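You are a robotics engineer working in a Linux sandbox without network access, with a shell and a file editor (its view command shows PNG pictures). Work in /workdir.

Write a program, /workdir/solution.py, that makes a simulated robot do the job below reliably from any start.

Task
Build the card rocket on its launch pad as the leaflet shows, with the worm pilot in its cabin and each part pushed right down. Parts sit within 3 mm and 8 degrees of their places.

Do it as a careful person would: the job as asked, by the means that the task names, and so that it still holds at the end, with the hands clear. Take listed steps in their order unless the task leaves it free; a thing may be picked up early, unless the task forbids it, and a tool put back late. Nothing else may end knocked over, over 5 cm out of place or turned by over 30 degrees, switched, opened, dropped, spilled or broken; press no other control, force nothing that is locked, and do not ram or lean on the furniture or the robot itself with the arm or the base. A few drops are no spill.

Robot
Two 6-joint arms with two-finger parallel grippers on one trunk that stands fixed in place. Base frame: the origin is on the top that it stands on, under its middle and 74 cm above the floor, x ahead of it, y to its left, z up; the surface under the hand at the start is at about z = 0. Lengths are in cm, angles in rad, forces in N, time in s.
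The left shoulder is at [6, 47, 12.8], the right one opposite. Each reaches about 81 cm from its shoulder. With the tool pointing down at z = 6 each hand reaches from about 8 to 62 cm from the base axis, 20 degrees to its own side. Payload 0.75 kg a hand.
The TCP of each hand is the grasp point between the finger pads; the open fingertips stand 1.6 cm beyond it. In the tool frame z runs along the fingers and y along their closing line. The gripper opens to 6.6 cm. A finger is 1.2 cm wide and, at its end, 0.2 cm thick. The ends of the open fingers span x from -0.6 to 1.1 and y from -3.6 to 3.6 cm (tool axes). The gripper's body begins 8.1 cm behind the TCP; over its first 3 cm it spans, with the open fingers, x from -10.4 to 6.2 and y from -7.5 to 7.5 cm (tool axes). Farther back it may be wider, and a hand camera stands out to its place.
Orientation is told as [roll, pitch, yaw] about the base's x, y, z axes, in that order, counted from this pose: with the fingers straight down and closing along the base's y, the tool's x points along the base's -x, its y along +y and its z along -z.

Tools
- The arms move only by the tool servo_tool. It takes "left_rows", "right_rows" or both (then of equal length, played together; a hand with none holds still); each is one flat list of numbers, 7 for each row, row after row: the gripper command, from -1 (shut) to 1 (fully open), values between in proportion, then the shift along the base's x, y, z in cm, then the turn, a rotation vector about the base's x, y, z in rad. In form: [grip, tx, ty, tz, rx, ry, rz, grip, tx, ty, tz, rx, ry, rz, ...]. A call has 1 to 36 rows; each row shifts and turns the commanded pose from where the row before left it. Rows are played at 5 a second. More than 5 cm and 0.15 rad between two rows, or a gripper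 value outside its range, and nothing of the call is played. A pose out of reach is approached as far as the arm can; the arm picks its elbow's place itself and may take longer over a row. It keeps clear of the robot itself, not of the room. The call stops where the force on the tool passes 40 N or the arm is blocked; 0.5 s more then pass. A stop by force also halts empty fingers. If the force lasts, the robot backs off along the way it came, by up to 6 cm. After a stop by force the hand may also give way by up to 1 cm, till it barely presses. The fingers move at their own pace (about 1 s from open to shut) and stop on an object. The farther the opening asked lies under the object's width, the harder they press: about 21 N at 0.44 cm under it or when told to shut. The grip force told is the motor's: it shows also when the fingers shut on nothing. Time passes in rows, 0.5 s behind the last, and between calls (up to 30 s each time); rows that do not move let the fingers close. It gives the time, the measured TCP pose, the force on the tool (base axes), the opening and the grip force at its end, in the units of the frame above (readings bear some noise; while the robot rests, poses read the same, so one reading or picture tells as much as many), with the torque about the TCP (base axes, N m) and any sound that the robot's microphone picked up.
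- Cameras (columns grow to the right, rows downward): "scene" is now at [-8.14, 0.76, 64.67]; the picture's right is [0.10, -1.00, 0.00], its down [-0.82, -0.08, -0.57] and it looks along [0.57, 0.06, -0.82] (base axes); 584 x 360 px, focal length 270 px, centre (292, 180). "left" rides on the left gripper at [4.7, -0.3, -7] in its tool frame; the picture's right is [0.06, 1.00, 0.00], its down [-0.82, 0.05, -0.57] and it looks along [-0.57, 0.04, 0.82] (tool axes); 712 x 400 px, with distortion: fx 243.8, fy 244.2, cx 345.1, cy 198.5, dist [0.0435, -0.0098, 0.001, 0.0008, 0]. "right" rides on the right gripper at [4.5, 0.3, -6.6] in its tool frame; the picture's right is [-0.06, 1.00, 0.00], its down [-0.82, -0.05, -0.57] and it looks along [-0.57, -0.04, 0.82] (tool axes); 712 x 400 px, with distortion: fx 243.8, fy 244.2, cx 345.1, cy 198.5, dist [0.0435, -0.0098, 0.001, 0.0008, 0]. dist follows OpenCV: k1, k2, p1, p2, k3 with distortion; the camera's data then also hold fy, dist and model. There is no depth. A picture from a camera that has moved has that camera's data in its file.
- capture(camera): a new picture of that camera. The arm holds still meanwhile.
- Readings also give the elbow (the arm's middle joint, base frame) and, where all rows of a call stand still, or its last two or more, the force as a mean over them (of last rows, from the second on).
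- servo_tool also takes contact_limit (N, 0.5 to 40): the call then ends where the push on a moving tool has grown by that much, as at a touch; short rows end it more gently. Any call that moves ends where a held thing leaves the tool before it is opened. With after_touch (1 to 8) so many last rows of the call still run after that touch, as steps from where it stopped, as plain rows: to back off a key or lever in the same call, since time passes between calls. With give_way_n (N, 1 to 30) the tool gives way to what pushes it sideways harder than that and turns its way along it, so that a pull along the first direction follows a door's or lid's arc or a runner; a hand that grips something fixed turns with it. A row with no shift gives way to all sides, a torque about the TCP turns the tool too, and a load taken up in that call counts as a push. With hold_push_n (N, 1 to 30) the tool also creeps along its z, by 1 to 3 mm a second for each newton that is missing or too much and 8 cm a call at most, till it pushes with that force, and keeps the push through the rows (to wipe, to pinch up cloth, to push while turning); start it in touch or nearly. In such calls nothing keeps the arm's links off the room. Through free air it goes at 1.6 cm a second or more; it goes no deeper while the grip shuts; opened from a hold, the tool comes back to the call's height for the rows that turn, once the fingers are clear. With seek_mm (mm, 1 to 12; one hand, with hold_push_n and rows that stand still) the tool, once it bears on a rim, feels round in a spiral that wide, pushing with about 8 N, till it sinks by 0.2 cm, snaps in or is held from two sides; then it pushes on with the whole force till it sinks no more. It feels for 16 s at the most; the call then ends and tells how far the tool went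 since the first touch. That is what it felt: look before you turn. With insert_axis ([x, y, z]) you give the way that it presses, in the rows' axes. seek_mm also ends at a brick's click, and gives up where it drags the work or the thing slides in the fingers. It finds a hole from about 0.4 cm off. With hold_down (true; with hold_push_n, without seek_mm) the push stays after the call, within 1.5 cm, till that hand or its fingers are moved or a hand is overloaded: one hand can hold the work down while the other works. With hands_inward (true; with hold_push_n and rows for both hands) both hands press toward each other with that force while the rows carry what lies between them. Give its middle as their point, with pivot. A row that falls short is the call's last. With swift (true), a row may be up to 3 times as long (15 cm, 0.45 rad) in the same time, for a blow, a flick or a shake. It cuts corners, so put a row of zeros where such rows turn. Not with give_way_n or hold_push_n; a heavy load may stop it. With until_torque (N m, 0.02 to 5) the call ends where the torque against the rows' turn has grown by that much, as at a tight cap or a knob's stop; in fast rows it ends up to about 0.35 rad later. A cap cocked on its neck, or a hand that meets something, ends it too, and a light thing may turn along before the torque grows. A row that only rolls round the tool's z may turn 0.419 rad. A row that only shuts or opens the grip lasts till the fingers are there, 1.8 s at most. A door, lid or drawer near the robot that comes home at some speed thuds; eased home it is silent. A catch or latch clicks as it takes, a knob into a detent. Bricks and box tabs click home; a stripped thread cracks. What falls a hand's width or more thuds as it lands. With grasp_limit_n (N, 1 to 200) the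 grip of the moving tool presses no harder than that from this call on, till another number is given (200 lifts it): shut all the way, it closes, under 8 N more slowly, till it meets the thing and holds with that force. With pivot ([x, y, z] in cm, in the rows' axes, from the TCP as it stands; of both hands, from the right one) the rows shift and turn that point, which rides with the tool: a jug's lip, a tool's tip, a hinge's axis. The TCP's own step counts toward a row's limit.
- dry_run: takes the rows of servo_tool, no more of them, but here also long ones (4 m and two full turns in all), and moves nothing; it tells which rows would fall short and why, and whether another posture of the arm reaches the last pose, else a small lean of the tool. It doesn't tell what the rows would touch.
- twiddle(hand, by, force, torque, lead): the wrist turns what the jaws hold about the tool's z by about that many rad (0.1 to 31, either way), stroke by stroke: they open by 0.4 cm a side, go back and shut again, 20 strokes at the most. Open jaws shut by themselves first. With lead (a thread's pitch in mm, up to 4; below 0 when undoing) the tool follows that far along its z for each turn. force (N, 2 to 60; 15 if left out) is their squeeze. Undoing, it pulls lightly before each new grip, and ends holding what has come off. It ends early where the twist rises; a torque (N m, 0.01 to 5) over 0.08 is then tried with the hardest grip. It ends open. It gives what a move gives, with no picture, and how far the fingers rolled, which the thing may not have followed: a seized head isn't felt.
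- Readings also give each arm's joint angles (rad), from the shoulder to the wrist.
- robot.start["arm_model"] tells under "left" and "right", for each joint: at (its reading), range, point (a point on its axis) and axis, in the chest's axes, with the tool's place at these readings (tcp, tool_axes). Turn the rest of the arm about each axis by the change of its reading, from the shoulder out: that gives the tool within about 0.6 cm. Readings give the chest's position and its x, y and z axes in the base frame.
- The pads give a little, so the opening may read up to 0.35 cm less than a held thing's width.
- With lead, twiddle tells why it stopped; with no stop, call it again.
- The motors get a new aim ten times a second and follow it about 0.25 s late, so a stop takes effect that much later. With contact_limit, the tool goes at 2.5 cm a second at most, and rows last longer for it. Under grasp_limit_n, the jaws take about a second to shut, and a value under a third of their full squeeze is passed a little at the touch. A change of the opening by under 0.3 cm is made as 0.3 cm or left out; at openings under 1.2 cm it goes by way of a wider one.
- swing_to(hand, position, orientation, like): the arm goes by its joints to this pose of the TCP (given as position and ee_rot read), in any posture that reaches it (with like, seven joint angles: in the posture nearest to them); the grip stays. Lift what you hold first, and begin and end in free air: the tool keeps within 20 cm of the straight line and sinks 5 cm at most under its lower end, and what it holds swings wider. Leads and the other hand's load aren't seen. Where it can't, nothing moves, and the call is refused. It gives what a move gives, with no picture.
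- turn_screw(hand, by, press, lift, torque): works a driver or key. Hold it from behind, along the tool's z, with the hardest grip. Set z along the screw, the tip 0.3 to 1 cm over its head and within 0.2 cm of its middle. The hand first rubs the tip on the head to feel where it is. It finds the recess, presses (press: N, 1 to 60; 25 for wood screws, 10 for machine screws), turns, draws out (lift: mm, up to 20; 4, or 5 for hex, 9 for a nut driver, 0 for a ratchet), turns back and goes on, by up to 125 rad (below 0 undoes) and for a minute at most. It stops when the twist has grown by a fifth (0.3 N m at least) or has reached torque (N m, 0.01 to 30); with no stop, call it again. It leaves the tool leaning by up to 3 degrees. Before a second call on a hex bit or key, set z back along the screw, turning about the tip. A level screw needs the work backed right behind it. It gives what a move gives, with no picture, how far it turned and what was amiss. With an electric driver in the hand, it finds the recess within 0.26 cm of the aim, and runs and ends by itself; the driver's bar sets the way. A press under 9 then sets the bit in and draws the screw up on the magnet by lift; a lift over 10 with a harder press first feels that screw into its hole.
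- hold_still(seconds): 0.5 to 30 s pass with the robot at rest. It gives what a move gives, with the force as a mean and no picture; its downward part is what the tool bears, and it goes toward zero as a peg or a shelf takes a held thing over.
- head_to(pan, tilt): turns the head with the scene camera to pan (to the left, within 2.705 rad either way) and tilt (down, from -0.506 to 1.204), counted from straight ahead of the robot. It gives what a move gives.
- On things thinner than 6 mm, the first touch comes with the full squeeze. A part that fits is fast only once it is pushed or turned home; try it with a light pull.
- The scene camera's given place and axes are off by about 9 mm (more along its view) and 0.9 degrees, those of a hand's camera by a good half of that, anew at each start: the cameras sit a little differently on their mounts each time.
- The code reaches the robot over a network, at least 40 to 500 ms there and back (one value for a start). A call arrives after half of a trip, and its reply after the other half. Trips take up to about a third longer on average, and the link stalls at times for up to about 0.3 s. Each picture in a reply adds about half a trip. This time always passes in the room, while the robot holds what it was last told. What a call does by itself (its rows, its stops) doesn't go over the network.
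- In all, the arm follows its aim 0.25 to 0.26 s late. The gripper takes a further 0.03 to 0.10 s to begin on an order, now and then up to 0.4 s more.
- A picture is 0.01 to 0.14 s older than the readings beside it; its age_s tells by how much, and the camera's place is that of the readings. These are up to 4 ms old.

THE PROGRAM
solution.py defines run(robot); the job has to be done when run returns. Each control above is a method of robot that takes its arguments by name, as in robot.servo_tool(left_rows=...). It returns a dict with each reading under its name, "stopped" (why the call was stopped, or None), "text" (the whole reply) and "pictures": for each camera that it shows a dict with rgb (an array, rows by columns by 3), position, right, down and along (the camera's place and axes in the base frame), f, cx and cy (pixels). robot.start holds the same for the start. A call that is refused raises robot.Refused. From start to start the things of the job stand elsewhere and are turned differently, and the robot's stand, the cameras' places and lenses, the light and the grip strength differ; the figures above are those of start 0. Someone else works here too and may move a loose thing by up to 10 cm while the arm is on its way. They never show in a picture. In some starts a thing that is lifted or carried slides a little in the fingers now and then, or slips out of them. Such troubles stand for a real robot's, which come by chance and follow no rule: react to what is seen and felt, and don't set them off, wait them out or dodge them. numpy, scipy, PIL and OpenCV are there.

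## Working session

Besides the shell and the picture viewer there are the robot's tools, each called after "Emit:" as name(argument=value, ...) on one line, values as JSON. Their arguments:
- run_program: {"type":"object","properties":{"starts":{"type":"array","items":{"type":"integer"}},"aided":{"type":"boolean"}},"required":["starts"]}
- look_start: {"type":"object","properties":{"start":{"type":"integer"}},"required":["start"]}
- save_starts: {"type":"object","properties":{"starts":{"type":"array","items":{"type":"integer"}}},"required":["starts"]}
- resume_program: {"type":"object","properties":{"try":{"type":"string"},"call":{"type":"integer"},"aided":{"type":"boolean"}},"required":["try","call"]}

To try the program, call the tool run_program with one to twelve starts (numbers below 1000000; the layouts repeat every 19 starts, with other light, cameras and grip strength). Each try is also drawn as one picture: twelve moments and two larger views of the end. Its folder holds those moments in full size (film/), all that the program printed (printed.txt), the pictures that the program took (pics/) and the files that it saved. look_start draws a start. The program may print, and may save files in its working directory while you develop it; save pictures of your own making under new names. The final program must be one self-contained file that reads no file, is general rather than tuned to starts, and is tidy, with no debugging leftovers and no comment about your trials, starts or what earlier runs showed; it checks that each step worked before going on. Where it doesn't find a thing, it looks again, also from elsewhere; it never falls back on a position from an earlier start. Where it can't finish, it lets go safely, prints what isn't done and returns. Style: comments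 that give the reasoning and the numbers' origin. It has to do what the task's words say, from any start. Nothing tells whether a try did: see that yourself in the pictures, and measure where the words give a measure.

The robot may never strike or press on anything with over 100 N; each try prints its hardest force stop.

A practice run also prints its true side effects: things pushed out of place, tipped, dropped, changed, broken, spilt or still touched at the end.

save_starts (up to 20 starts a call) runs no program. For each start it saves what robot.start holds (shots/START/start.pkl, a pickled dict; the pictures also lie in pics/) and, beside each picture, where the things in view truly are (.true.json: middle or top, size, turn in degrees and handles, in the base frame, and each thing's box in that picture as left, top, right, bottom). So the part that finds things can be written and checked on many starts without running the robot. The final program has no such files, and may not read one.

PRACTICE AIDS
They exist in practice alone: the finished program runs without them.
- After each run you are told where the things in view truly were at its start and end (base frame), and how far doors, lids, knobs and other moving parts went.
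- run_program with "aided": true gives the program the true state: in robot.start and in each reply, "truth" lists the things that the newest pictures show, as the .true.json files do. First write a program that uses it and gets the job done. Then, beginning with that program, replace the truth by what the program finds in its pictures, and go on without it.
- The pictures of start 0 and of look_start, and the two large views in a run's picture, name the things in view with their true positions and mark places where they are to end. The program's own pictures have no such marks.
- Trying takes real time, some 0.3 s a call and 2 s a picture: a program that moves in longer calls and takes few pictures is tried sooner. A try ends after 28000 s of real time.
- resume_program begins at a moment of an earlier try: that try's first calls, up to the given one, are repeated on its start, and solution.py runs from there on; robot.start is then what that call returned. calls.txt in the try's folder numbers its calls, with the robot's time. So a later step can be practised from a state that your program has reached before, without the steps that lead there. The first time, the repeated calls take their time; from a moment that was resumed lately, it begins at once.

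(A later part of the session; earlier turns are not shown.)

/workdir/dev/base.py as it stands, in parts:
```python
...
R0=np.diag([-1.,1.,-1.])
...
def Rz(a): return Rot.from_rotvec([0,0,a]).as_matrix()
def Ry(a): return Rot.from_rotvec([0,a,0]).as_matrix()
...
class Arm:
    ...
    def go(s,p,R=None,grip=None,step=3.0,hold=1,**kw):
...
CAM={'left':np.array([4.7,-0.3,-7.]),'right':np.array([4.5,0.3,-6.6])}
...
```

View /workdir/v/a.png

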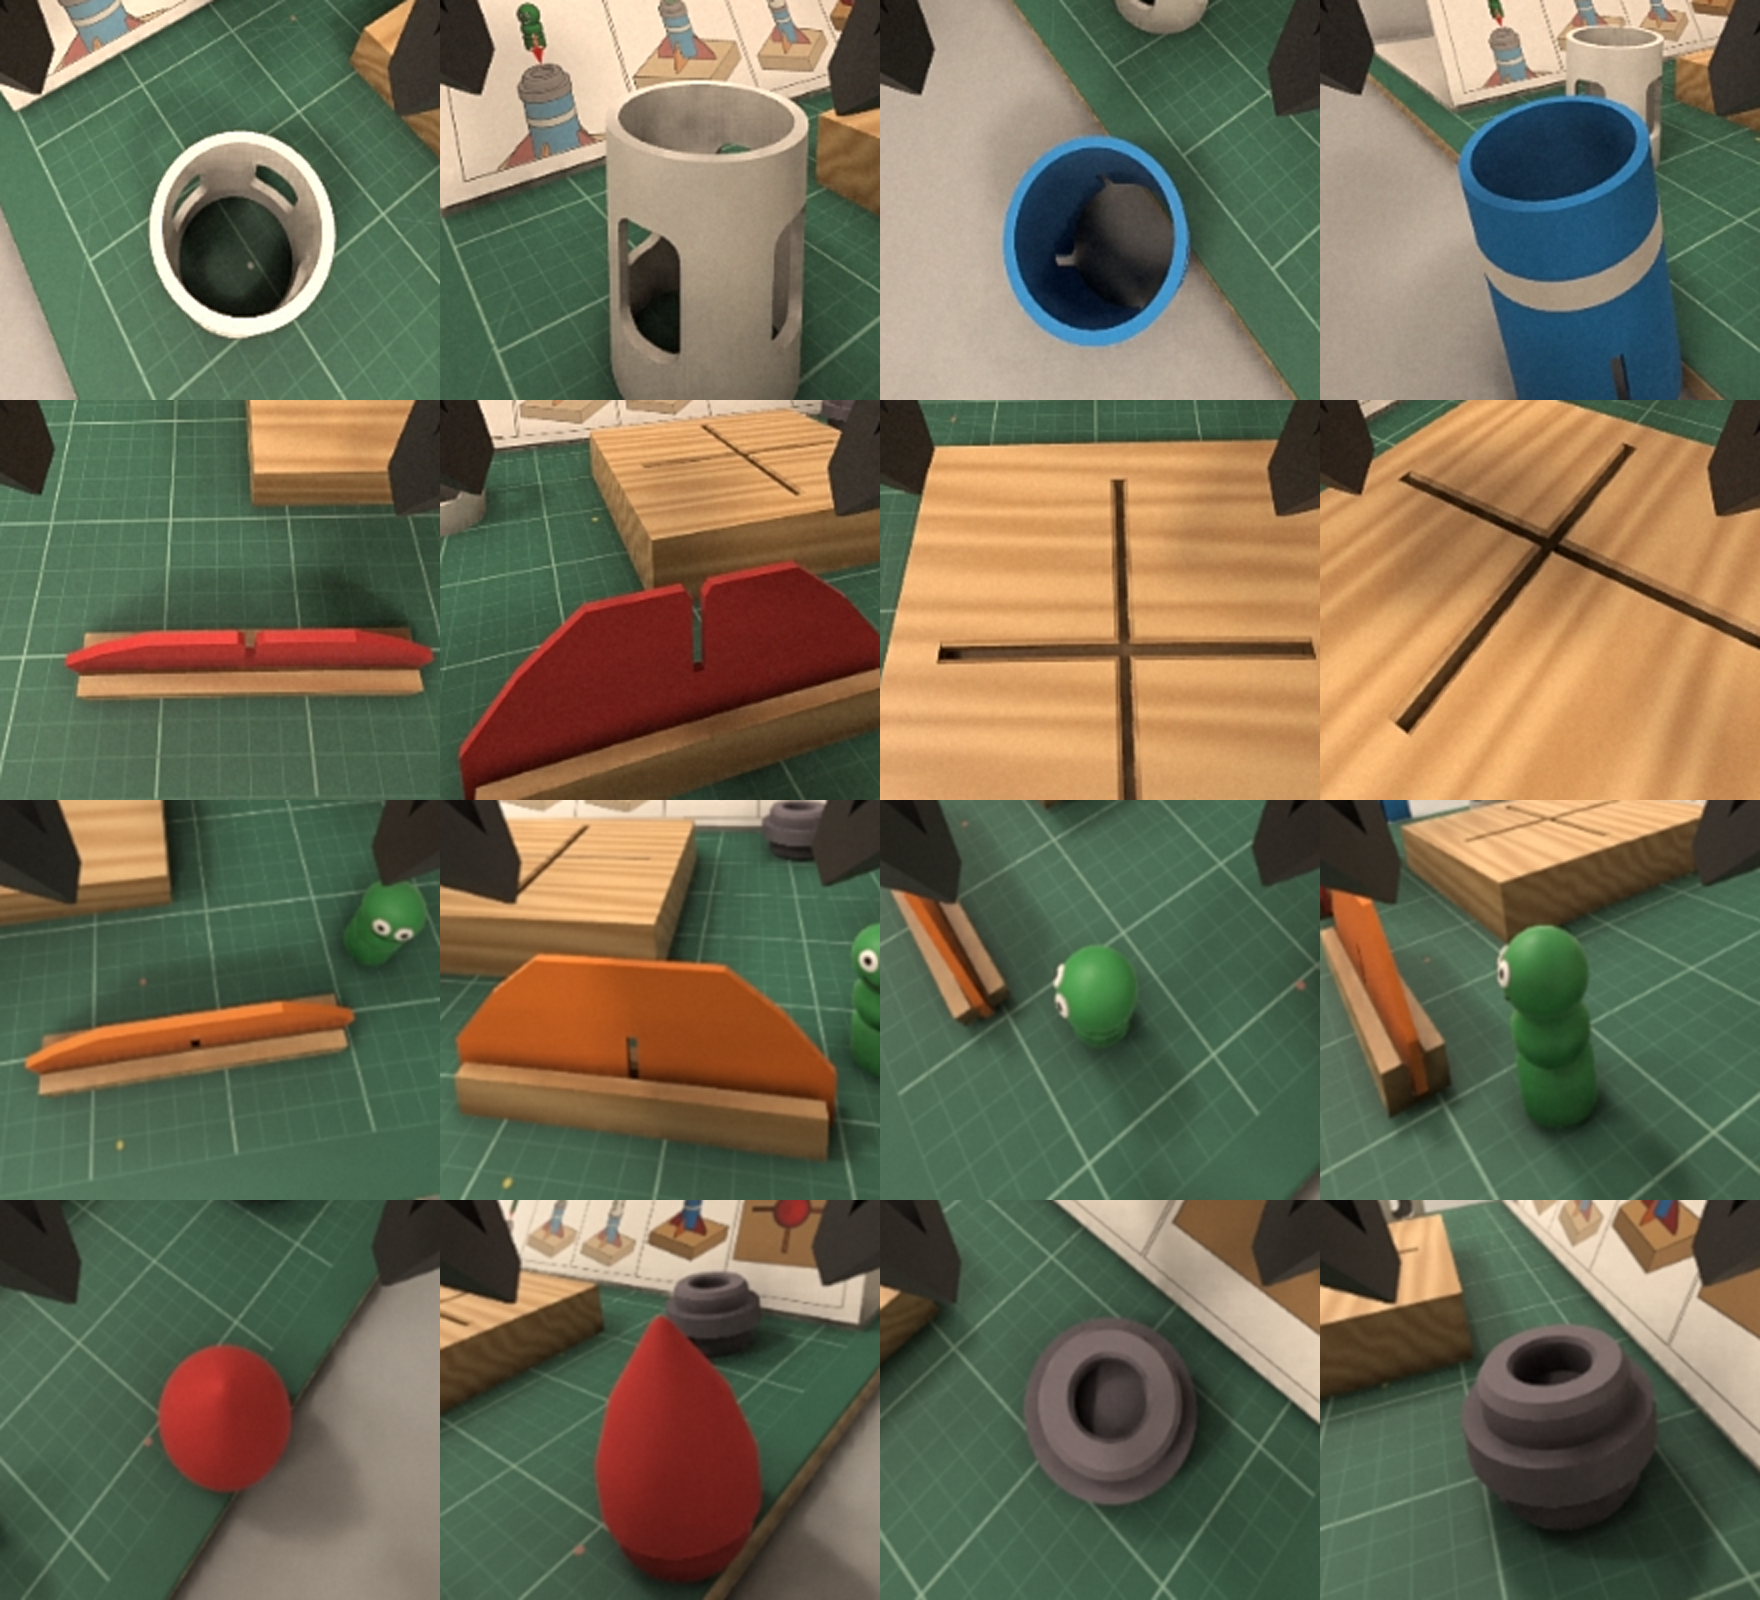

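```bash
cd /workdir; cat > dev/rec.py <<'EOF'
class Rec:
    "development only: keeps every call and reply"
    def __init__(s,robot):
        s._r=robot; s.start=robot.start; s.Refused=robot.Refused; s.log=[('start',{},s._slim(robot.start))]
    def _slim(s,r):
        r=dict(r); r['pictures']={k:{kk:(cv2.imencode('.png',np.ascontiguousarray(vv))[1] if kk=='rgb' else vv) for kk,vv in v.items()} for k,v in r.get('pictures',{}).items()}
        return r
    def __getattr__(s,n):
        f=getattr(s._r,n)
        def g(**kw):
            r=f(**kw); s.log.append((n,kw,s._slim(r))); return r
        return g
    def note(s,*a): s.log.append(('note',a,None))
    def save(s):
        import pickle
        pickle.dump(s.log,open('log.pkl','wb'))
EOF
cat dev/base.py dev/rec.py > solution.py; cat >> solution.py <<'EOF'
def run(robot):
    robot=Rec(robot)
    L=Arm(robot,'left'); R=Arm(robot,'right')
    R.go([25,-28,24])
    P=np.array([33.,0,14])
    L.go(P,R0)
    for ax in range(3):
        robot.note('ramp',ax)
        e=np.eye(3)[ax]
        for k in list(range(1,8))+list(range(6,-8,-1))+list(range(-6,1)):
            L.go(P+e*0.2*k)
    robot.note('still')
    for k in range(3): robot.hold_still(seconds=1.0)
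    for k in range(2): L.go(P,hold=10)
    rng=np.random.default_rng(0)
    for k in range(8):
        robot.note('dither')
        d=rng.normal(size=3); d*=4/np.linalg.norm(d)
        L.go(P+d); L.go(P)
        rows=[];prev=np.zeros(3)
        for i in range(16):
            a=1.5*(1-i/15)
            q=a*np.array([np.cos(i*np.pi/2),np.sin(i*np.pi/2),np.cos(i*np.pi/2+2)*.7])
            rows+=[1.]+list(q-prev)+[0,0,0]; prev=q
        r=robot.servo_tool(left_rows=[float(x) for x in rows])
        print('  dith',r['left_position'],r['left_ee_rot'])
    # gripper from the side
    L.go([30,8,20],R0)
    R.go([30,-14,20],Rz(np.pi/2)@Ry(-1.1)@R0)
    robot.capture(camera='right')
    L.go([30,8,20],Rz(-np.pi/2)@R0); robot.capture(camera='right')
    L.go([30,0,20],R0); robot.capture(camera='right')
    for g in (1,0.5,0,-0.5,-0.8,-1):
        L.go(L.p,grip=g,hold=6); R.go(R.p,grip=g,hold=6)
        robot.capture(camera='left'); robot.capture(camera='right')
    robot.save()
EOF
```

```text
(no output)
```

Emit:
run_program(starts=[0])

```text
start 0: the program ran to its end; ended at 234 s after 146 calls; force stops 0; side effects: none; picture: runs/005_start0/film.png
truly, at the start (base frame, cm): launch pad middle [33.6, -0.2, 2.4], turned -89.0 degrees; fin card middle [20.0, 7.6, 3.6], turned -89.0 degrees; fin card middle [20.3, -8.4, 3.6], turned -89.0 degrees; slit tube middle [28.9, 25.3, 4.0], turned 72.0 degrees; cabin deck middle [43.2, -14.8, 2.7], turned -12.0 degrees; worm pilot middle [23.5, -16.3, 3.4], turned -116.0 degrees; cabin tube middle [37.4, 16.4, 4.1], turned 19.0 degrees; nose cone middle [32.4, -21.4, 4.2], turned -157.0 degrees; rocket project board middle [41.1, -0.1, 1.2], turned -89.0 degrees; rocket leaflet middle [57.0, 0.2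, 14.2], turned -89.0 degrees
truly, at the end (base frame, cm): launch pad middle [33.6, -0.2, 2.4], turned -89.0 degrees; fin card middle [20.0, 7.6, 3.6], turned -89.0 degrees; fin card middle [20.3, -8.4, 3.6], turned -89.0 degrees; slit tube middle [28.9, 25.3, 4.0], turned 72.0 degrees; cabin deck middle [43.2, -14.8, 2.7], turned -12.0 degrees; worm pilot middle [23.5, -16.3, 3.4], turned -116.0 degrees; cabin tube middle [37.4, 16.4, 4.1], turned 19.0 degrees; nose cone middle [32.4, -21.4, 4.2], turned -157.0 degrees; rocket project board middle [41.1, -0.1, 1.2], turned -89.0 degrees; rocket leaflet middle [57.0, 0.2, 14.2], turned -89.0 degrees
1.23, 13.57] [-0.003, -0.005, 0.002] F [-6.0, 11.6, -4.1] None []
  dith [32.5, 1.11, 12.62] [0.012, 0.003, 0.002]
left cmd [29.97 -2.25 12.69] got [29.71, -0.85, 12.49] [-0.002, -0.003, 0.002] F [-2.2, 5.5, -0.2] None []
left cmd [33.  0. 14.] got [32.66, 1.09, 12.49] [0.01, 0.003, 0.002] F [-0.2, -0.6, -2.3] None []
  dith [32.55, 1.2, 12.46] [0.017, 0.007, 0.002]
left cmd [34.46  3.7  13.54] got [34.05, 4.92, 11.52] [0.024, 0.012, 0.002] F [7.2, -11.5, 0.9] None []
left cmd [33.  0. 14.] got [32.95, 1.43, 13.49] [-0.003, -0.005, 0.004] F [-6.2, 11.9, -2.8] None []
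  dith [32.59, 1.15, 12.33] [0.019, 0.009, 0.002]
left cmd [36.5  -1.71 14.9 ] got [36.04, -0.74, 14.58] [-0.002, -0.004, 0.003] F [-7.2, 10.2, -2.6] None []
left cmd [33.  0. 14.] got [33.05, 1.2, 11.68] [0.026, 0.012, 0.003] F [8.2, -13.4, 2.1] None []
  dith [32.55, 1.25, 12.5] [0.016, 0.007, 0.002]
left cmd [30.  8. 20.] got [29.75, 8.88, 18.67] [0.016, 0.007, 0.002] F [5.8, -8.9, 1.2] None []
right cmd [ 30. -14.  20.] got [29.63, -14.13, 20.01] [0.033, -1.098, 1.557] F [-5.8, -1.8, -0.5] None []
left cmd [30.  8. 20.] got [29.56, 9.12, 19.17] [-0.035, 0.01, -1.564] F [2.5, -3.6, 1.1] None []
left cmd [30.  0. 20.] got [29.68, 1.31, 19.7] [-0.009, -0.006, -0.004] F [-6.1, 12.3, -5.9] None []
left cmd [30.  0. 20.] got [29.68, 1.27, 19.72] [-0.009, -0.006, -0.004] F [-5.0, 9.9, -3.9] None []
right cmd [ 30. -14.  20.] got [29.77, -14.04, 20.15] [0.03, -1.101, 1.561] F [-2.9, -0.9, 1.5] None []
left cmd [30.  0. 20.] got [29.71, 1.23, 19.76] [-0.005, -0.007, -0.003] F [-5.4, 11.1, -4.0] None []
right cmd [ 30. -14.  20.] got [29.8, -14.03, 20.16] [0.03, -1.101, 1.561] F [-2.3, -1.1, 0.2] None []
left cmd [30.  0. 20.] got [29.71, 1.16, 19.71] [-0.005, -0.007, -0.003] F [1.3, -1.7, 3.2] None []
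right cmd [ 30. -14.  20.] got [29.81, -14.01, 20.16] [0.03, -1.101, 1.561] F [-2.1, -0.9, 0.9] None []
left cmd [30.  0. 20.] got [29.68, 1.14, 19.61] [-0.003, -0.007, 0.002] F [1.8, -1.3, 3.5] None []
right cmd [ 30. -14.  20.] got [29.85, -13.99, 20.15] [0.03, -1.101, 1.561] F [-2.0, -1.3, 0.3] None []
left cmd [30.  0. 20.] got [29.68, 1.16, 19.5] [-0.002, -0.005, 0.002] F [-2.6, 1.9, -1.2] None []
right cmd [ 30. -14.  20.] got [29.89, -14.0, 20.14] [0.03, -1.101, 1.561] F [-1.4, 0.4, 0.8] None []
left cmd [30.  0. 20.] got [29.68, 1.16, 19.47] [-0.002, -0.005, 0.002] F [-1.0, 2.3, 0.0] None []
right cmd [ 30. -14.  20.] got [29.87, -14.0, 20.1] [0.031, -1.102, 1.558] F [-0.3, -0.7, 0.1] None []
```

```bash
cd /workdir; ls runs/005_start0; cat > dev/lg.py <<'EOF'
import pickle,cv2,numpy as np,glob
def load(run):
    f=glob.glob(f'/workdir/runs/{run}*/**/log.pkl',recursive=True)[0]
    log=pickle.load(open(f,'rb'))
    for n,kw,r in log:
        if r:
            for p in r['pictures'].values(): p['rgb']=cv2.imdecode(p['rgb'],1)
    return log
EOF
python3 -c "
import sys; sys.path.insert(0,'dev')
from lg import *
import matplotlib
" ; python3 -c "
import sys; sys.path.insert(0,'dev')
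from lg import *
np.set_printoptions(precision=3,suppress=True,linewidth=200)
log=load('005')
c=np.array(log[0][2]['left_position'])
for n,kw,r in log[1:125]:
    if n=='note': print(kw); continue
    if 'left_rows' in kw: c=c+np.array(kw['left_rows']).reshape(-1,7)[:,1:4].sum(0)
    print(c-[33,0,14],np.array(r['left_position'])-[33,0,14],r['left_joint angles'][:2],r['left_joint angles'][3],r['left_joint angles'][5], r['left_wrist_force'])
"
```

```text
calls.txt
film
film.png
log.pkl
pics
printed.txt
solution.py
[ 0.73 11.01  8.94] [ 0.74 11.01  8.94] [0.915, 0.354] 1.082 1.719 [-0.4, 0.9, -0.7]
[0. 0. 0.] [-0.03  0.32  0.17] [1.047, 0.705] 0.787 1.649 [-6.7, 12.2, -4.0]
('ramp', 0)
[0.2 0.  0. ] [-0.01  0.27  0.2 ] [1.047, 0.709] 0.778 1.653 [-7.4, 13.1, -4.0]
[0.4 0.  0. ] [0.11 0.06 0.21] [1.047, 0.721] 0.757 1.662 [-7.7, 10.7, -3.3]
[0.6 0.  0. ] [0.26 0.15 0.2 ] [1.044, 0.723] 0.754 1.663 [-6.6, 10.3, -3.3]
[0.8 0.  0. ] [0.52 0.18 0.16] [1.04, 0.726] 0.749 1.663 [-7.6, 11.4, -2.8]
[1. 0. 0.] [0.65 0.11 0.14] [1.038, 0.73] 0.742 1.663 [-9.0, 12.9, -3.6]
[1.2 0.  0. ] [0.85 0.11 0.18] [1.035, 0.738] 0.728 1.672 [-7.6, 13.7, -4.1]
[1.4 0.  0. ] [1.03 0.1  0.16] [1.033, 0.747] 0.712 1.679 [-9.1, 14.2, -4.7]
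[1.2 0.  0. ] [0.99 0.14 0.02] [1.033, 0.747] 0.716 1.679 [3.4, -5.0, 3.9]
[1. 0. 0.] [ 0.93  0.18 -0.2 ] [1.033, 0.747] 0.724 1.676 [5.0, -6.8, 3.4]
[0.8 0.  0. ] [ 0.86  0.21 -0.48] [1.035, 0.747] 0.733 1.67 [5.4, -7.8, 3.6]
[0.6 0.  0. ] [ 0.64  0.13 -0.66] [1.038, 0.747] 0.738 1.669 [5.8, -8.3, 3.2]
[0.4 0.  0. ] [ 0.44  0.16 -1.05] [1.042, 0.747] 0.752 1.662 [7.2, -11.0, 2.1]
[0.2 0.  0. ] [ 0.24  0.16 -1.31] [1.045, 0.747] 0.761 1.66 [8.0, -13.5, 2.8]
[0. 0. 0.] [ 0.01  0.16 -1.54] [1.049, 0.745] 0.771 1.656 [8.9, -14.3, 2.3]
[-0.2  0.   0. ] [-0.14  0.22 -1.66] [1.051, 0.738] 0.789 1.646 [9.3, -14.3, 1.4]
[-0.4  0.   0. ] [-0.33  0.14 -1.7 ] [1.054, 0.737] 0.794 1.642 [9.2, -14.6, 2.3]
[-0.6  0.   0. ] [-0.47  0.21 -1.72] [1.056, 0.728] 0.81 1.635 [8.2, -14.1, 1.4]
[-0.8  0.   0. ] [-0.76  0.24 -1.68] [1.059, 0.719] 0.826 1.628 [8.7, -14.8, 2.5]
[-1.  0.  0.] [-0.97  0.19 -1.66] [1.065, 0.716] 0.829 1.627 [8.0, -13.9, 2.3]
[-1.2  0.   0. ] [-1.19  0.15 -1.69] [1.068, 0.714] 0.834 1.625 [7.6, -14.7, 1.7]
[-1.4  0.   0. ] [-1.36  0.17 -1.5 ] [1.07, 0.705] 0.843 1.623 [8.5, -14.2, 2.6]
[-1.2  0.   0. ] [-1.37  0.17 -1.47] [1.072, 0.705] 0.843 1.623 [0.0, 0.0, -2.5]
[-1.  0.  0.] [-1.34  0.08 -1.28] [1.072, 0.703] 0.838 1.623 [-2.6, 3.8, -3.8]
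[-0.8  0.   0. ] [-1.16  0.01 -0.74] [1.068, 0.703] 0.82 1.632 [-5.0, 6.1, -3.7]
[-0.6  0.   0. ] [-0.94  0.13 -0.72] [1.065, 0.703] 0.82 1.632 [1.4, -2.6, 0.5]
[-0.4  0.   0. ] [-0.74  0.13 -0.51] [1.061, 0.703] 0.813 1.634 [-4.5, 7.6, -3.7]
[-0.2  0.   0. ] [-0.56  0.13 -0.2 ] [1.058, 0.703] 0.805 1.639 [-5.5, 9.9, -3.9]
[0. 0. 0.] [-0.35  0.22 -0.13] [1.054, 0.703] 0.801 1.639 [-5.9, 8.7, -2.8]
('ramp', 1)
[0.  0.2 0. ] [-0.34  0.32 -0.43] [1.052, 0.703] 0.812 1.635 [5.1, -8.1, 2.6]
[0.  0.4 0. ] [-0.36  0.48 -0.86] [1.052, 0.703] 0.824 1.63 [5.2, -9.6, 3.4]
[0.  0.6 0. ] [-0.38  0.61 -1.1 ] [1.051, 0.703] 0.834 1.627 [7.1, -11.7, 3.2]
[0.  0.8 0. ] [-0.31  0.81 -1.42] [1.047, 0.702] 0.846 1.621 [7.5, -14.2, 1.2]
[0. 1. 0.] [-0.28  1.03 -1.57] [1.045, 0.693] 0.866 1.611 [6.8, -14.2, 0.8]
[0.  1.2 0. ] [-0.28  1.26 -1.62] [1.044, 0.684] 0.885 1.602 [6.7, -14.5, 2.0]
[0.  1.4 0. ] [-0.33  1.44 -1.56] [1.042, 0.674] 0.901 1.597 [8.2, -14.0, 2.1]
[0.  1.2 0. ] [-0.29  1.44 -1.47] [1.042, 0.674] 0.899 1.597 [-2.0, 1.7, -3.4]
[0. 1. 0.] [-0.14  1.17 -0.82] [1.042, 0.674] 0.878 1.604 [-3.9, 6.0, -2.9]
[0.  0.8 0. ] [-0.03  1.03 -0.25] [1.042, 0.674] 0.859 1.613 [-6.2, 9.7, -4.0]
[0.  0.6 0. ] [0.04 0.87 0.17] [1.042, 0.677] 0.838 1.623 [-6.8, 12.0, -3.2]
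[0.  0.4 0. ] [0.01 0.71 0.09] [1.044, 0.684] 0.827 1.627 [-6.6, 12.0, -3.2]
[0.  0.2 0. ] [-0.01  0.52  0.15] [1.045, 0.691] 0.812 1.634 [-6.6, 12.8, -4.0]
[0. 0. 0.] [0.   0.22 0.13] [1.049, 0.707] 0.785 1.644 [-7.5, 12.9, -3.9]
[ 0.  -0.2  0. ] [-0.01  0.13  0.14] [1.049, 0.712] 0.777 1.649 [-7.5, 12.7, -3.6]
[ 0.  -0.4  0. ] [ 0.07 -0.15  0.1 ] [1.051, 0.726] 0.75 1.66 [-7.9, 13.3, -4.3]
[ 0.  -0.6  0. ] [-0.03 -0.34  0.04] [1.054, 0.735] 0.737 1.665 [-6.9, 13.7, -3.4]
[ 0.  -0.8  0. ] [-0.02 -0.53  0.16] [1.056, 0.747] 0.71 1.679 [-6.6, 13.3, -3.5]
[ 0. -1.  0.] [-0.02 -0.78  0.13] [1.058, 0.761] 0.688 1.689 [-6.8, 14.3, -3.6]
[ 0.  -1.2  0. ] [ 0.02 -0.99  0.15] [1.059, 0.775] 0.66 1.702 [-4.9, 11.5, -3.1]
[ 0.  -1.4  0. ] [ 0.   -1.08  0.16] [1.059, 0.784] 0.646 1.71 [-6.8, 14.0, -4.0]
[ 0.  -1.2  0. ] [-0.02 -1.06 -0.07] [1.059, 0.784] 0.651 1.709 [3.2, -5.5, 4.1]
[ 0. -1.  0.] [-0.07 -0.98 -0.25] [1.059, 0.784] 0.658 1.707 [3.9, -7.7, 3.1]
[ 0.  -0.8  0. ] [-0.16 -0.82 -1.19] [1.059, 0.784] 0.688 1.689 [6.6, -12.9, 2.6]
[ 0.  -0.6  0. ] [-0.25 -0.6  -1.71] [1.059, 0.778] 0.716 1.679 [8.9, -16.3, 2.4]
[ 0.  -0.4  0. ] [-0.28 -0.4  -1.71] [1.058, 0.766] 0.737 1.669 [8.5, -15.6, 3.3]
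[ 0.  -0.2  0. ] [-0.31 -0.25 -1.7 ] [1.058, 0.757] 0.754 1.66 [8.2, -15.8, 2.5]
[0. 0. 0.] [-0.22 -0.03 -1.77] [1.054, 0.749] 0.773 1.653 [6.8, -12.9, 1.5]
('ramp', 2)
[0.  0.  0.2] [-0.21 -0.03 -1.59] [1.054, 0.745] 0.773 1.653 [5.7, -10.0, -0.3]
[0.  0.  0.4] [-0.27  0.11 -1.5 ] [1.054, 0.745] 0.771 1.66 [-1.0, 0.7, -4.0]
[0.  0.  0.6] [-0.25  0.09 -1.34] [1.054, 0.744] 0.77 1.662 [1.8, -5.2, -3.0]
[0.  0.  0.8] [-0.26  0.1  -0.9 ] [1.052, 0.742] 0.756 1.674 [-1.3, 1.6, -3.2]
[0. 0. 1.] [-0.25  0.11 -0.67] [1.052, 0.742] 0.749 1.681 [-1.4, 1.8, -4.4]
[0.  0.  1.2] [-0.24  0.12 -0.48] [1.052, 0.742] 0.744 1.686 [-1.6, 2.5, -3.7]
[0.  0.  1.4] [-0.14  0.03  0.33] [1.052, 0.74] 0.717 1.7 [-3.7, 5.5, -3.9]
[0.  0.  1.2] [-0.19  0.08 -0.14] [1.052, 0.74] 0.735 1.691 [7.5, -12.4, 3.4]
[0. 0. 1.] [-0.22  0.1  -0.37] [1.052, 0.74] 0.742 1.684 [7.8, -13.0, 3.7]
[0.  0.  0.8] [-0.2   0.17 -0.91] [1.052, 0.74] 0.761 1.67 [8.1, -14.7, 2.6]
[0.  0.  0.6] [-0.21  0.17 -0.88] [1.052, 0.738] 0.761 1.67 [1.2, -2.4, -1.7]
[0.  0.  0.4] [-0.18  0.07 -0.85] [1.052, 0.738] 0.761 1.665 [5.4, -8.8, 1.1]
[0.  0.  0.2] [-0.17  0.05 -0.95] [1.052, 0.738] 0.766 1.66 [7.1, -11.4, 3.4]
[0. 0. 0.] [-0.19  0.05 -1.19] [1.052, 0.737] 0.775 1.653 [6.5, -12.1, 2.5]
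[ 0.   0.  -0.2] [-0.19  0.   -1.39] [1.052, 0.737] 0.782 1.644 [6.4, -11.2, 2.8]
[ 0.   0.  -0.4] [-0.16 -0.03 -1.46] [1.052, 0.737] 0.785 1.639 [6.6, -10.8, 3.0]
[ 0.   0.  -0.6] [-0.16 -0.01 -1.72] [1.052, 0.737] 0.796 1.63 [6.6, -11.1, 2.4]
[ 0.   0.  -0.8] [-0.15 -0.01 -1.88] [1.052, 0.735] 0.799 1.625 [6.4, -11.0, 2.8]
[ 0.  0. -1.] [-0.12  0.   -2.06] [1.052, 0.735] 0.808 1.618 [6.9, -11.3, 2.3]
[ 0.   0.  -1.2] [-0.16  0.02 -2.44] [1.052, 0.735] 0.82 1.607 [7.0, -12.2, 2.2]
[ 0.   0.  -1.4] [-0.17  0.05 -2.62] [1.052, 0.735] 0.829 1.6 [6.9, -11.6, 1.7]
[ 0.   0.  -1.2] [-0.17  0.06 -2.61] [1.052, 0.733] 0.829 1.6 [2.9, -6.7, -0.4]
[ 0.  0. -1.] [-0.19  0.09 -2.46] [1.052, 0.733] 0.824 1.607 [0.2, -1.6, -2.5]
[ 0.   0.  -0.8] [-0.2   0.13 -2.13] [1.052, 0.733] 0.815 1.618 [-2.3, 3.8, -3.0]
[ 0.   0.  -0.6] [-0.21  0.1  -1.96] [1.052, 0.731] 0.81 1.623 [-3.6, 3.9, -2.6]
[ 0.   0.  -0.4] [-0.19  0.11 -1.7 ] [1.052, 0.731] 0.801 1.63 [-2.1, 4.2, -3.5]
[ 0.   0.  -0.2] [-0.17  0.07 -1.24] [1.052, 0.731] 0.789 1.641 [-3.6, 5.4, -3.6]
[0. 0. 0.] [-0.17  0.04 -1.02] [1.052, 0.731] 0.78 1.646 [-3.1, 6.8, -4.0]
('still',)
[0. 0. 0.] [-0.17  0.02 -0.95] [1.052, 0.73] 0.778 1.648 [-2.4, 5.8, -3.5]
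[0. 0. 0.] [-0.16  0.01 -0.9 ] [1.052, 0.73] 0.778 1.648 [-2.0, 3.6, -3.2]
[0. 0. 0.] [-0.13  0.01 -0.86] [1.052, 0.73] 0.777 1.648 [-1.3, 3.2, -2.9]
[0. 0. 0.] [-0.13  0.   -0.81] [1.052, 0.73] 0.775 1.648 [-0.8, 0.6, -1.6]
[0. 0. 0.] [-0.15 -0.01 -0.74] [1.052, 0.73] 0.775 1.649 [0.7, 0.8, -1.2]
('dither',)
[ 0.755 -0.794  3.847] [ 0.64 -0.79  3.93] [1.047, 0.908] 0.278 1.953 [-3.8, 5.9, -1.4]
[0. 0. 0.] [ 0.11  0.15 -1.72] [1.047, 0.749] 0.771 1.653 [9.2, -14.9, 2.3]
[ 0. -0.  0.] [-0.21  0.23 -1.15] [1.051, 0.723] 0.801 1.637 [1.1, 0.4, -3.2]
('dither',)
[ 0.641 -3.273  2.209] [ 0.59 -1.95  1.69] [1.058, 0.965] 0.243 1.929 [-2.7, 5.4, -0.1]
[0. 0. 0.] [-0.39  1.4  -2.31] [1.044, 0.675] 0.923 1.573 [7.4, -14.4, 1.6]
[ 0. -0.  0.] [-0.41  1.13 -1.39] [1.045, 0.67] 0.902 1.583 [-4.1, 5.4, -3.8]
('dither',)
[ 2.966  2.154 -1.601] [ 2.53  3.38 -3.66] [0.976, 0.67] 0.979 1.518 [7.2, -12.1, 0.7]
[0. 0. 0.] [-0.21  1.17 -1.37] [1.042, 0.668] 0.902 1.58 [-4.2, 6.5, -4.7]
[ 0. -0.  0.] [-0.41  1.2  -1.87] [1.045, 0.677] 0.906 1.583 [0.3, -1.4, -2.3]
('dither',)
[-3.587 -1.767  0.117] [-3.64 -0.61 -1.5 ] [1.115, 0.677] 0.894 1.592 [-0.9, 2.7, -3.3]
[0. 0. 0.] [-0.37  1.02 -1.18] [1.047, 0.675] 0.885 1.595 [-1.7, 3.7, -2.4]
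[ 0. -0.  0.] [-0.49  1.2  -1.45] [1.047, 0.663] 0.916 1.574 [-2.1, 2.9, -1.8]
('dither',)
[-3.514 -0.331 -1.883] [-3.74  0.84 -4.08] [1.105, 0.63] 1.065 1.477 [6.3, -12.7, 1.3]
[0. 0. 0.] [-0.5   1.23 -0.43] [1.047, 0.646] 0.913 1.578 [-6.0, 11.6, -4.1]
[ 0. -0.  0.] [-0.5   1.11 -1.38] [1.047, 0.668] 0.906 1.581 [-3.6, 5.8, -3.7]
('dither',)
[-3.033 -2.254 -1.31 ] [-3.29 -0.85 -1.51] [1.112, 0.672] 0.904 1.564 [-2.2, 5.5, -0.2]
[0. 0. 0.] [-0.34  1.09 -1.51] [1.045, 0.67] 0.904 1.578 [-0.2, -0.6, -2.3]
[ 0. -0.  0.] [-0.45  1.2  -1.54] [1.045, 0.672] 0.904 1.585 [3.1, -6.2, 0.8]
('dither',)
[ 1.459  3.696 -0.456] [ 1.05  4.92 -2.48] [0.984, 0.574] 1.107 1.489 [7.2, -11.5, 0.9]
[0. 0. 0.] [-0.05  1.43 -0.51] [1.038, 0.648] 0.913 1.576 [-6.2, 11.9, -2.8]
[ 0. -0.  0.] [-0.41  1.15 -1.67] [1.047, 0.675] 0.901 1.585 [-3.2, 4.4, -3.7]
('dither',)Traceback (most recent call last):
  File "<string>", line 4, in <module>
    import matplotlib
ModuleNotFoundError: No module named 'matplotlib'
```

```bash
cd /workdir; python3 -c "
import sys; sys.path.insert(0,'dev')
from lg import *
log=load('005')
ps=[p for n,kw,r in log[1:] if r for p in r['pictures'].values()]
print(len(ps))
ims=[ps[i]['rgb'][::-1,::-1,::-1] for i in (0,1,2,3,9,13)]
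ims=[(255*(i/255.)**0.6).astype(np.uint8) for i in ims]
cv2.imwrite('v/a.png',np.vstack([np.hstack(ims[i*2:i*2+2]) for i in range(3)]))
for n,kw,r in log[-24:]:
    if n=='capture': print(r['left_opening'],r['right_opening'],r['left_gripper_force'], list(r.keys())[:5] if 0 else '')
"
```

```text
15Traceback (most recent call last):
  File "<string>", line 11, in <module>
    if n=='capture': print(r['left_opening'],r['right_opening'],r['left_gripper_force'], list(r.keys())[:5] if 0 else '')
                           ~^^^^^^^^^^^^^^^^
KeyError: 'left_opening'
```

View /workdir/v/a.png

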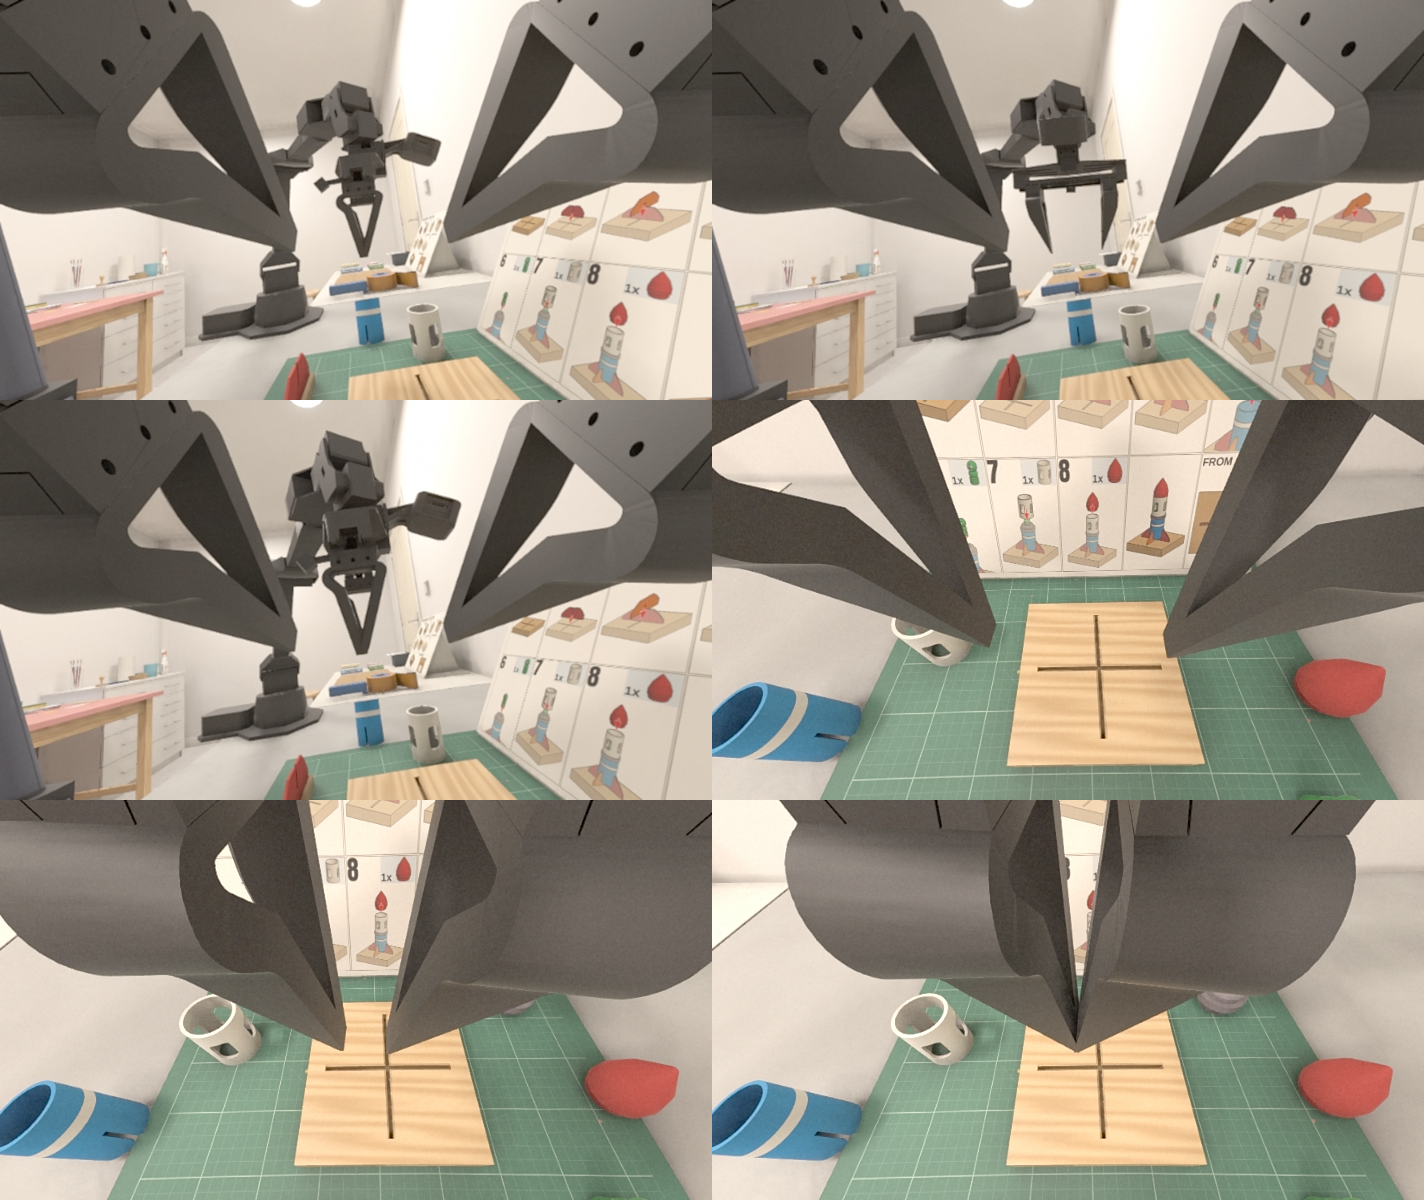

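```bash
cd /workdir
cat dev/base.py dev/rec.py > solution.py; cat >> solution.py <<'EOF'
def run(robot):
    robot=Rec(robot)
    L=Arm(robot,'left'); R=Arm(robot,'right')
    T={}
    for t in robot.start['truth']: T.setdefault(t['name'],[]).append(t['centre'])
    pad=np.array(T['launch pad'][0]); pad[2]=3.9
    L.go([25,28,24]); R.go([25,-28,24])
    rng=np.random.default_rng(1)
    for A,s in ((L,1),(R,-1)):
        sh=np.array([6,47*s,12.8])
        n=0
        while n<22:
            az=np.arctan2(pad[1]-sh[1],pad[0]-sh[0])
            yaw=az+rng.uniform(-1.1,1.1); pitch=rng.uniform(-0.1,0.7)
            Rm=Rz(yaw)@Ry(-pitch)@R0
            d=np.array([-np.sin(rng.uniform(0.15,0.35)),rng.uniform(-.4,.4),1]); d/=np.linalg.norm(d)
            p=pad-Rm@(CAM[A.side]+d*rng.uniform(19,30))
            w=p-20*Rm[:,2]
            if p[2]<12 or np.linalg.norm(w-sh)>57 or p[0]>pad[0]+3: continue
            A.go(p,Rm); robot.capture(camera=A.side); n+=1
            if n%5==0:
                for dd in ([0.6,0.3,0],[-0.6,-0.3,0],[0,0,-1.5],[0,0,1.5]):
                    A.go(p+dd,Rz(dd[0]*0.1)@Rm); robot.capture(camera=A.side)
        A.go([25,28*s,24],R0)
    robot.save()
EOF
```

```text
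(no output)
```

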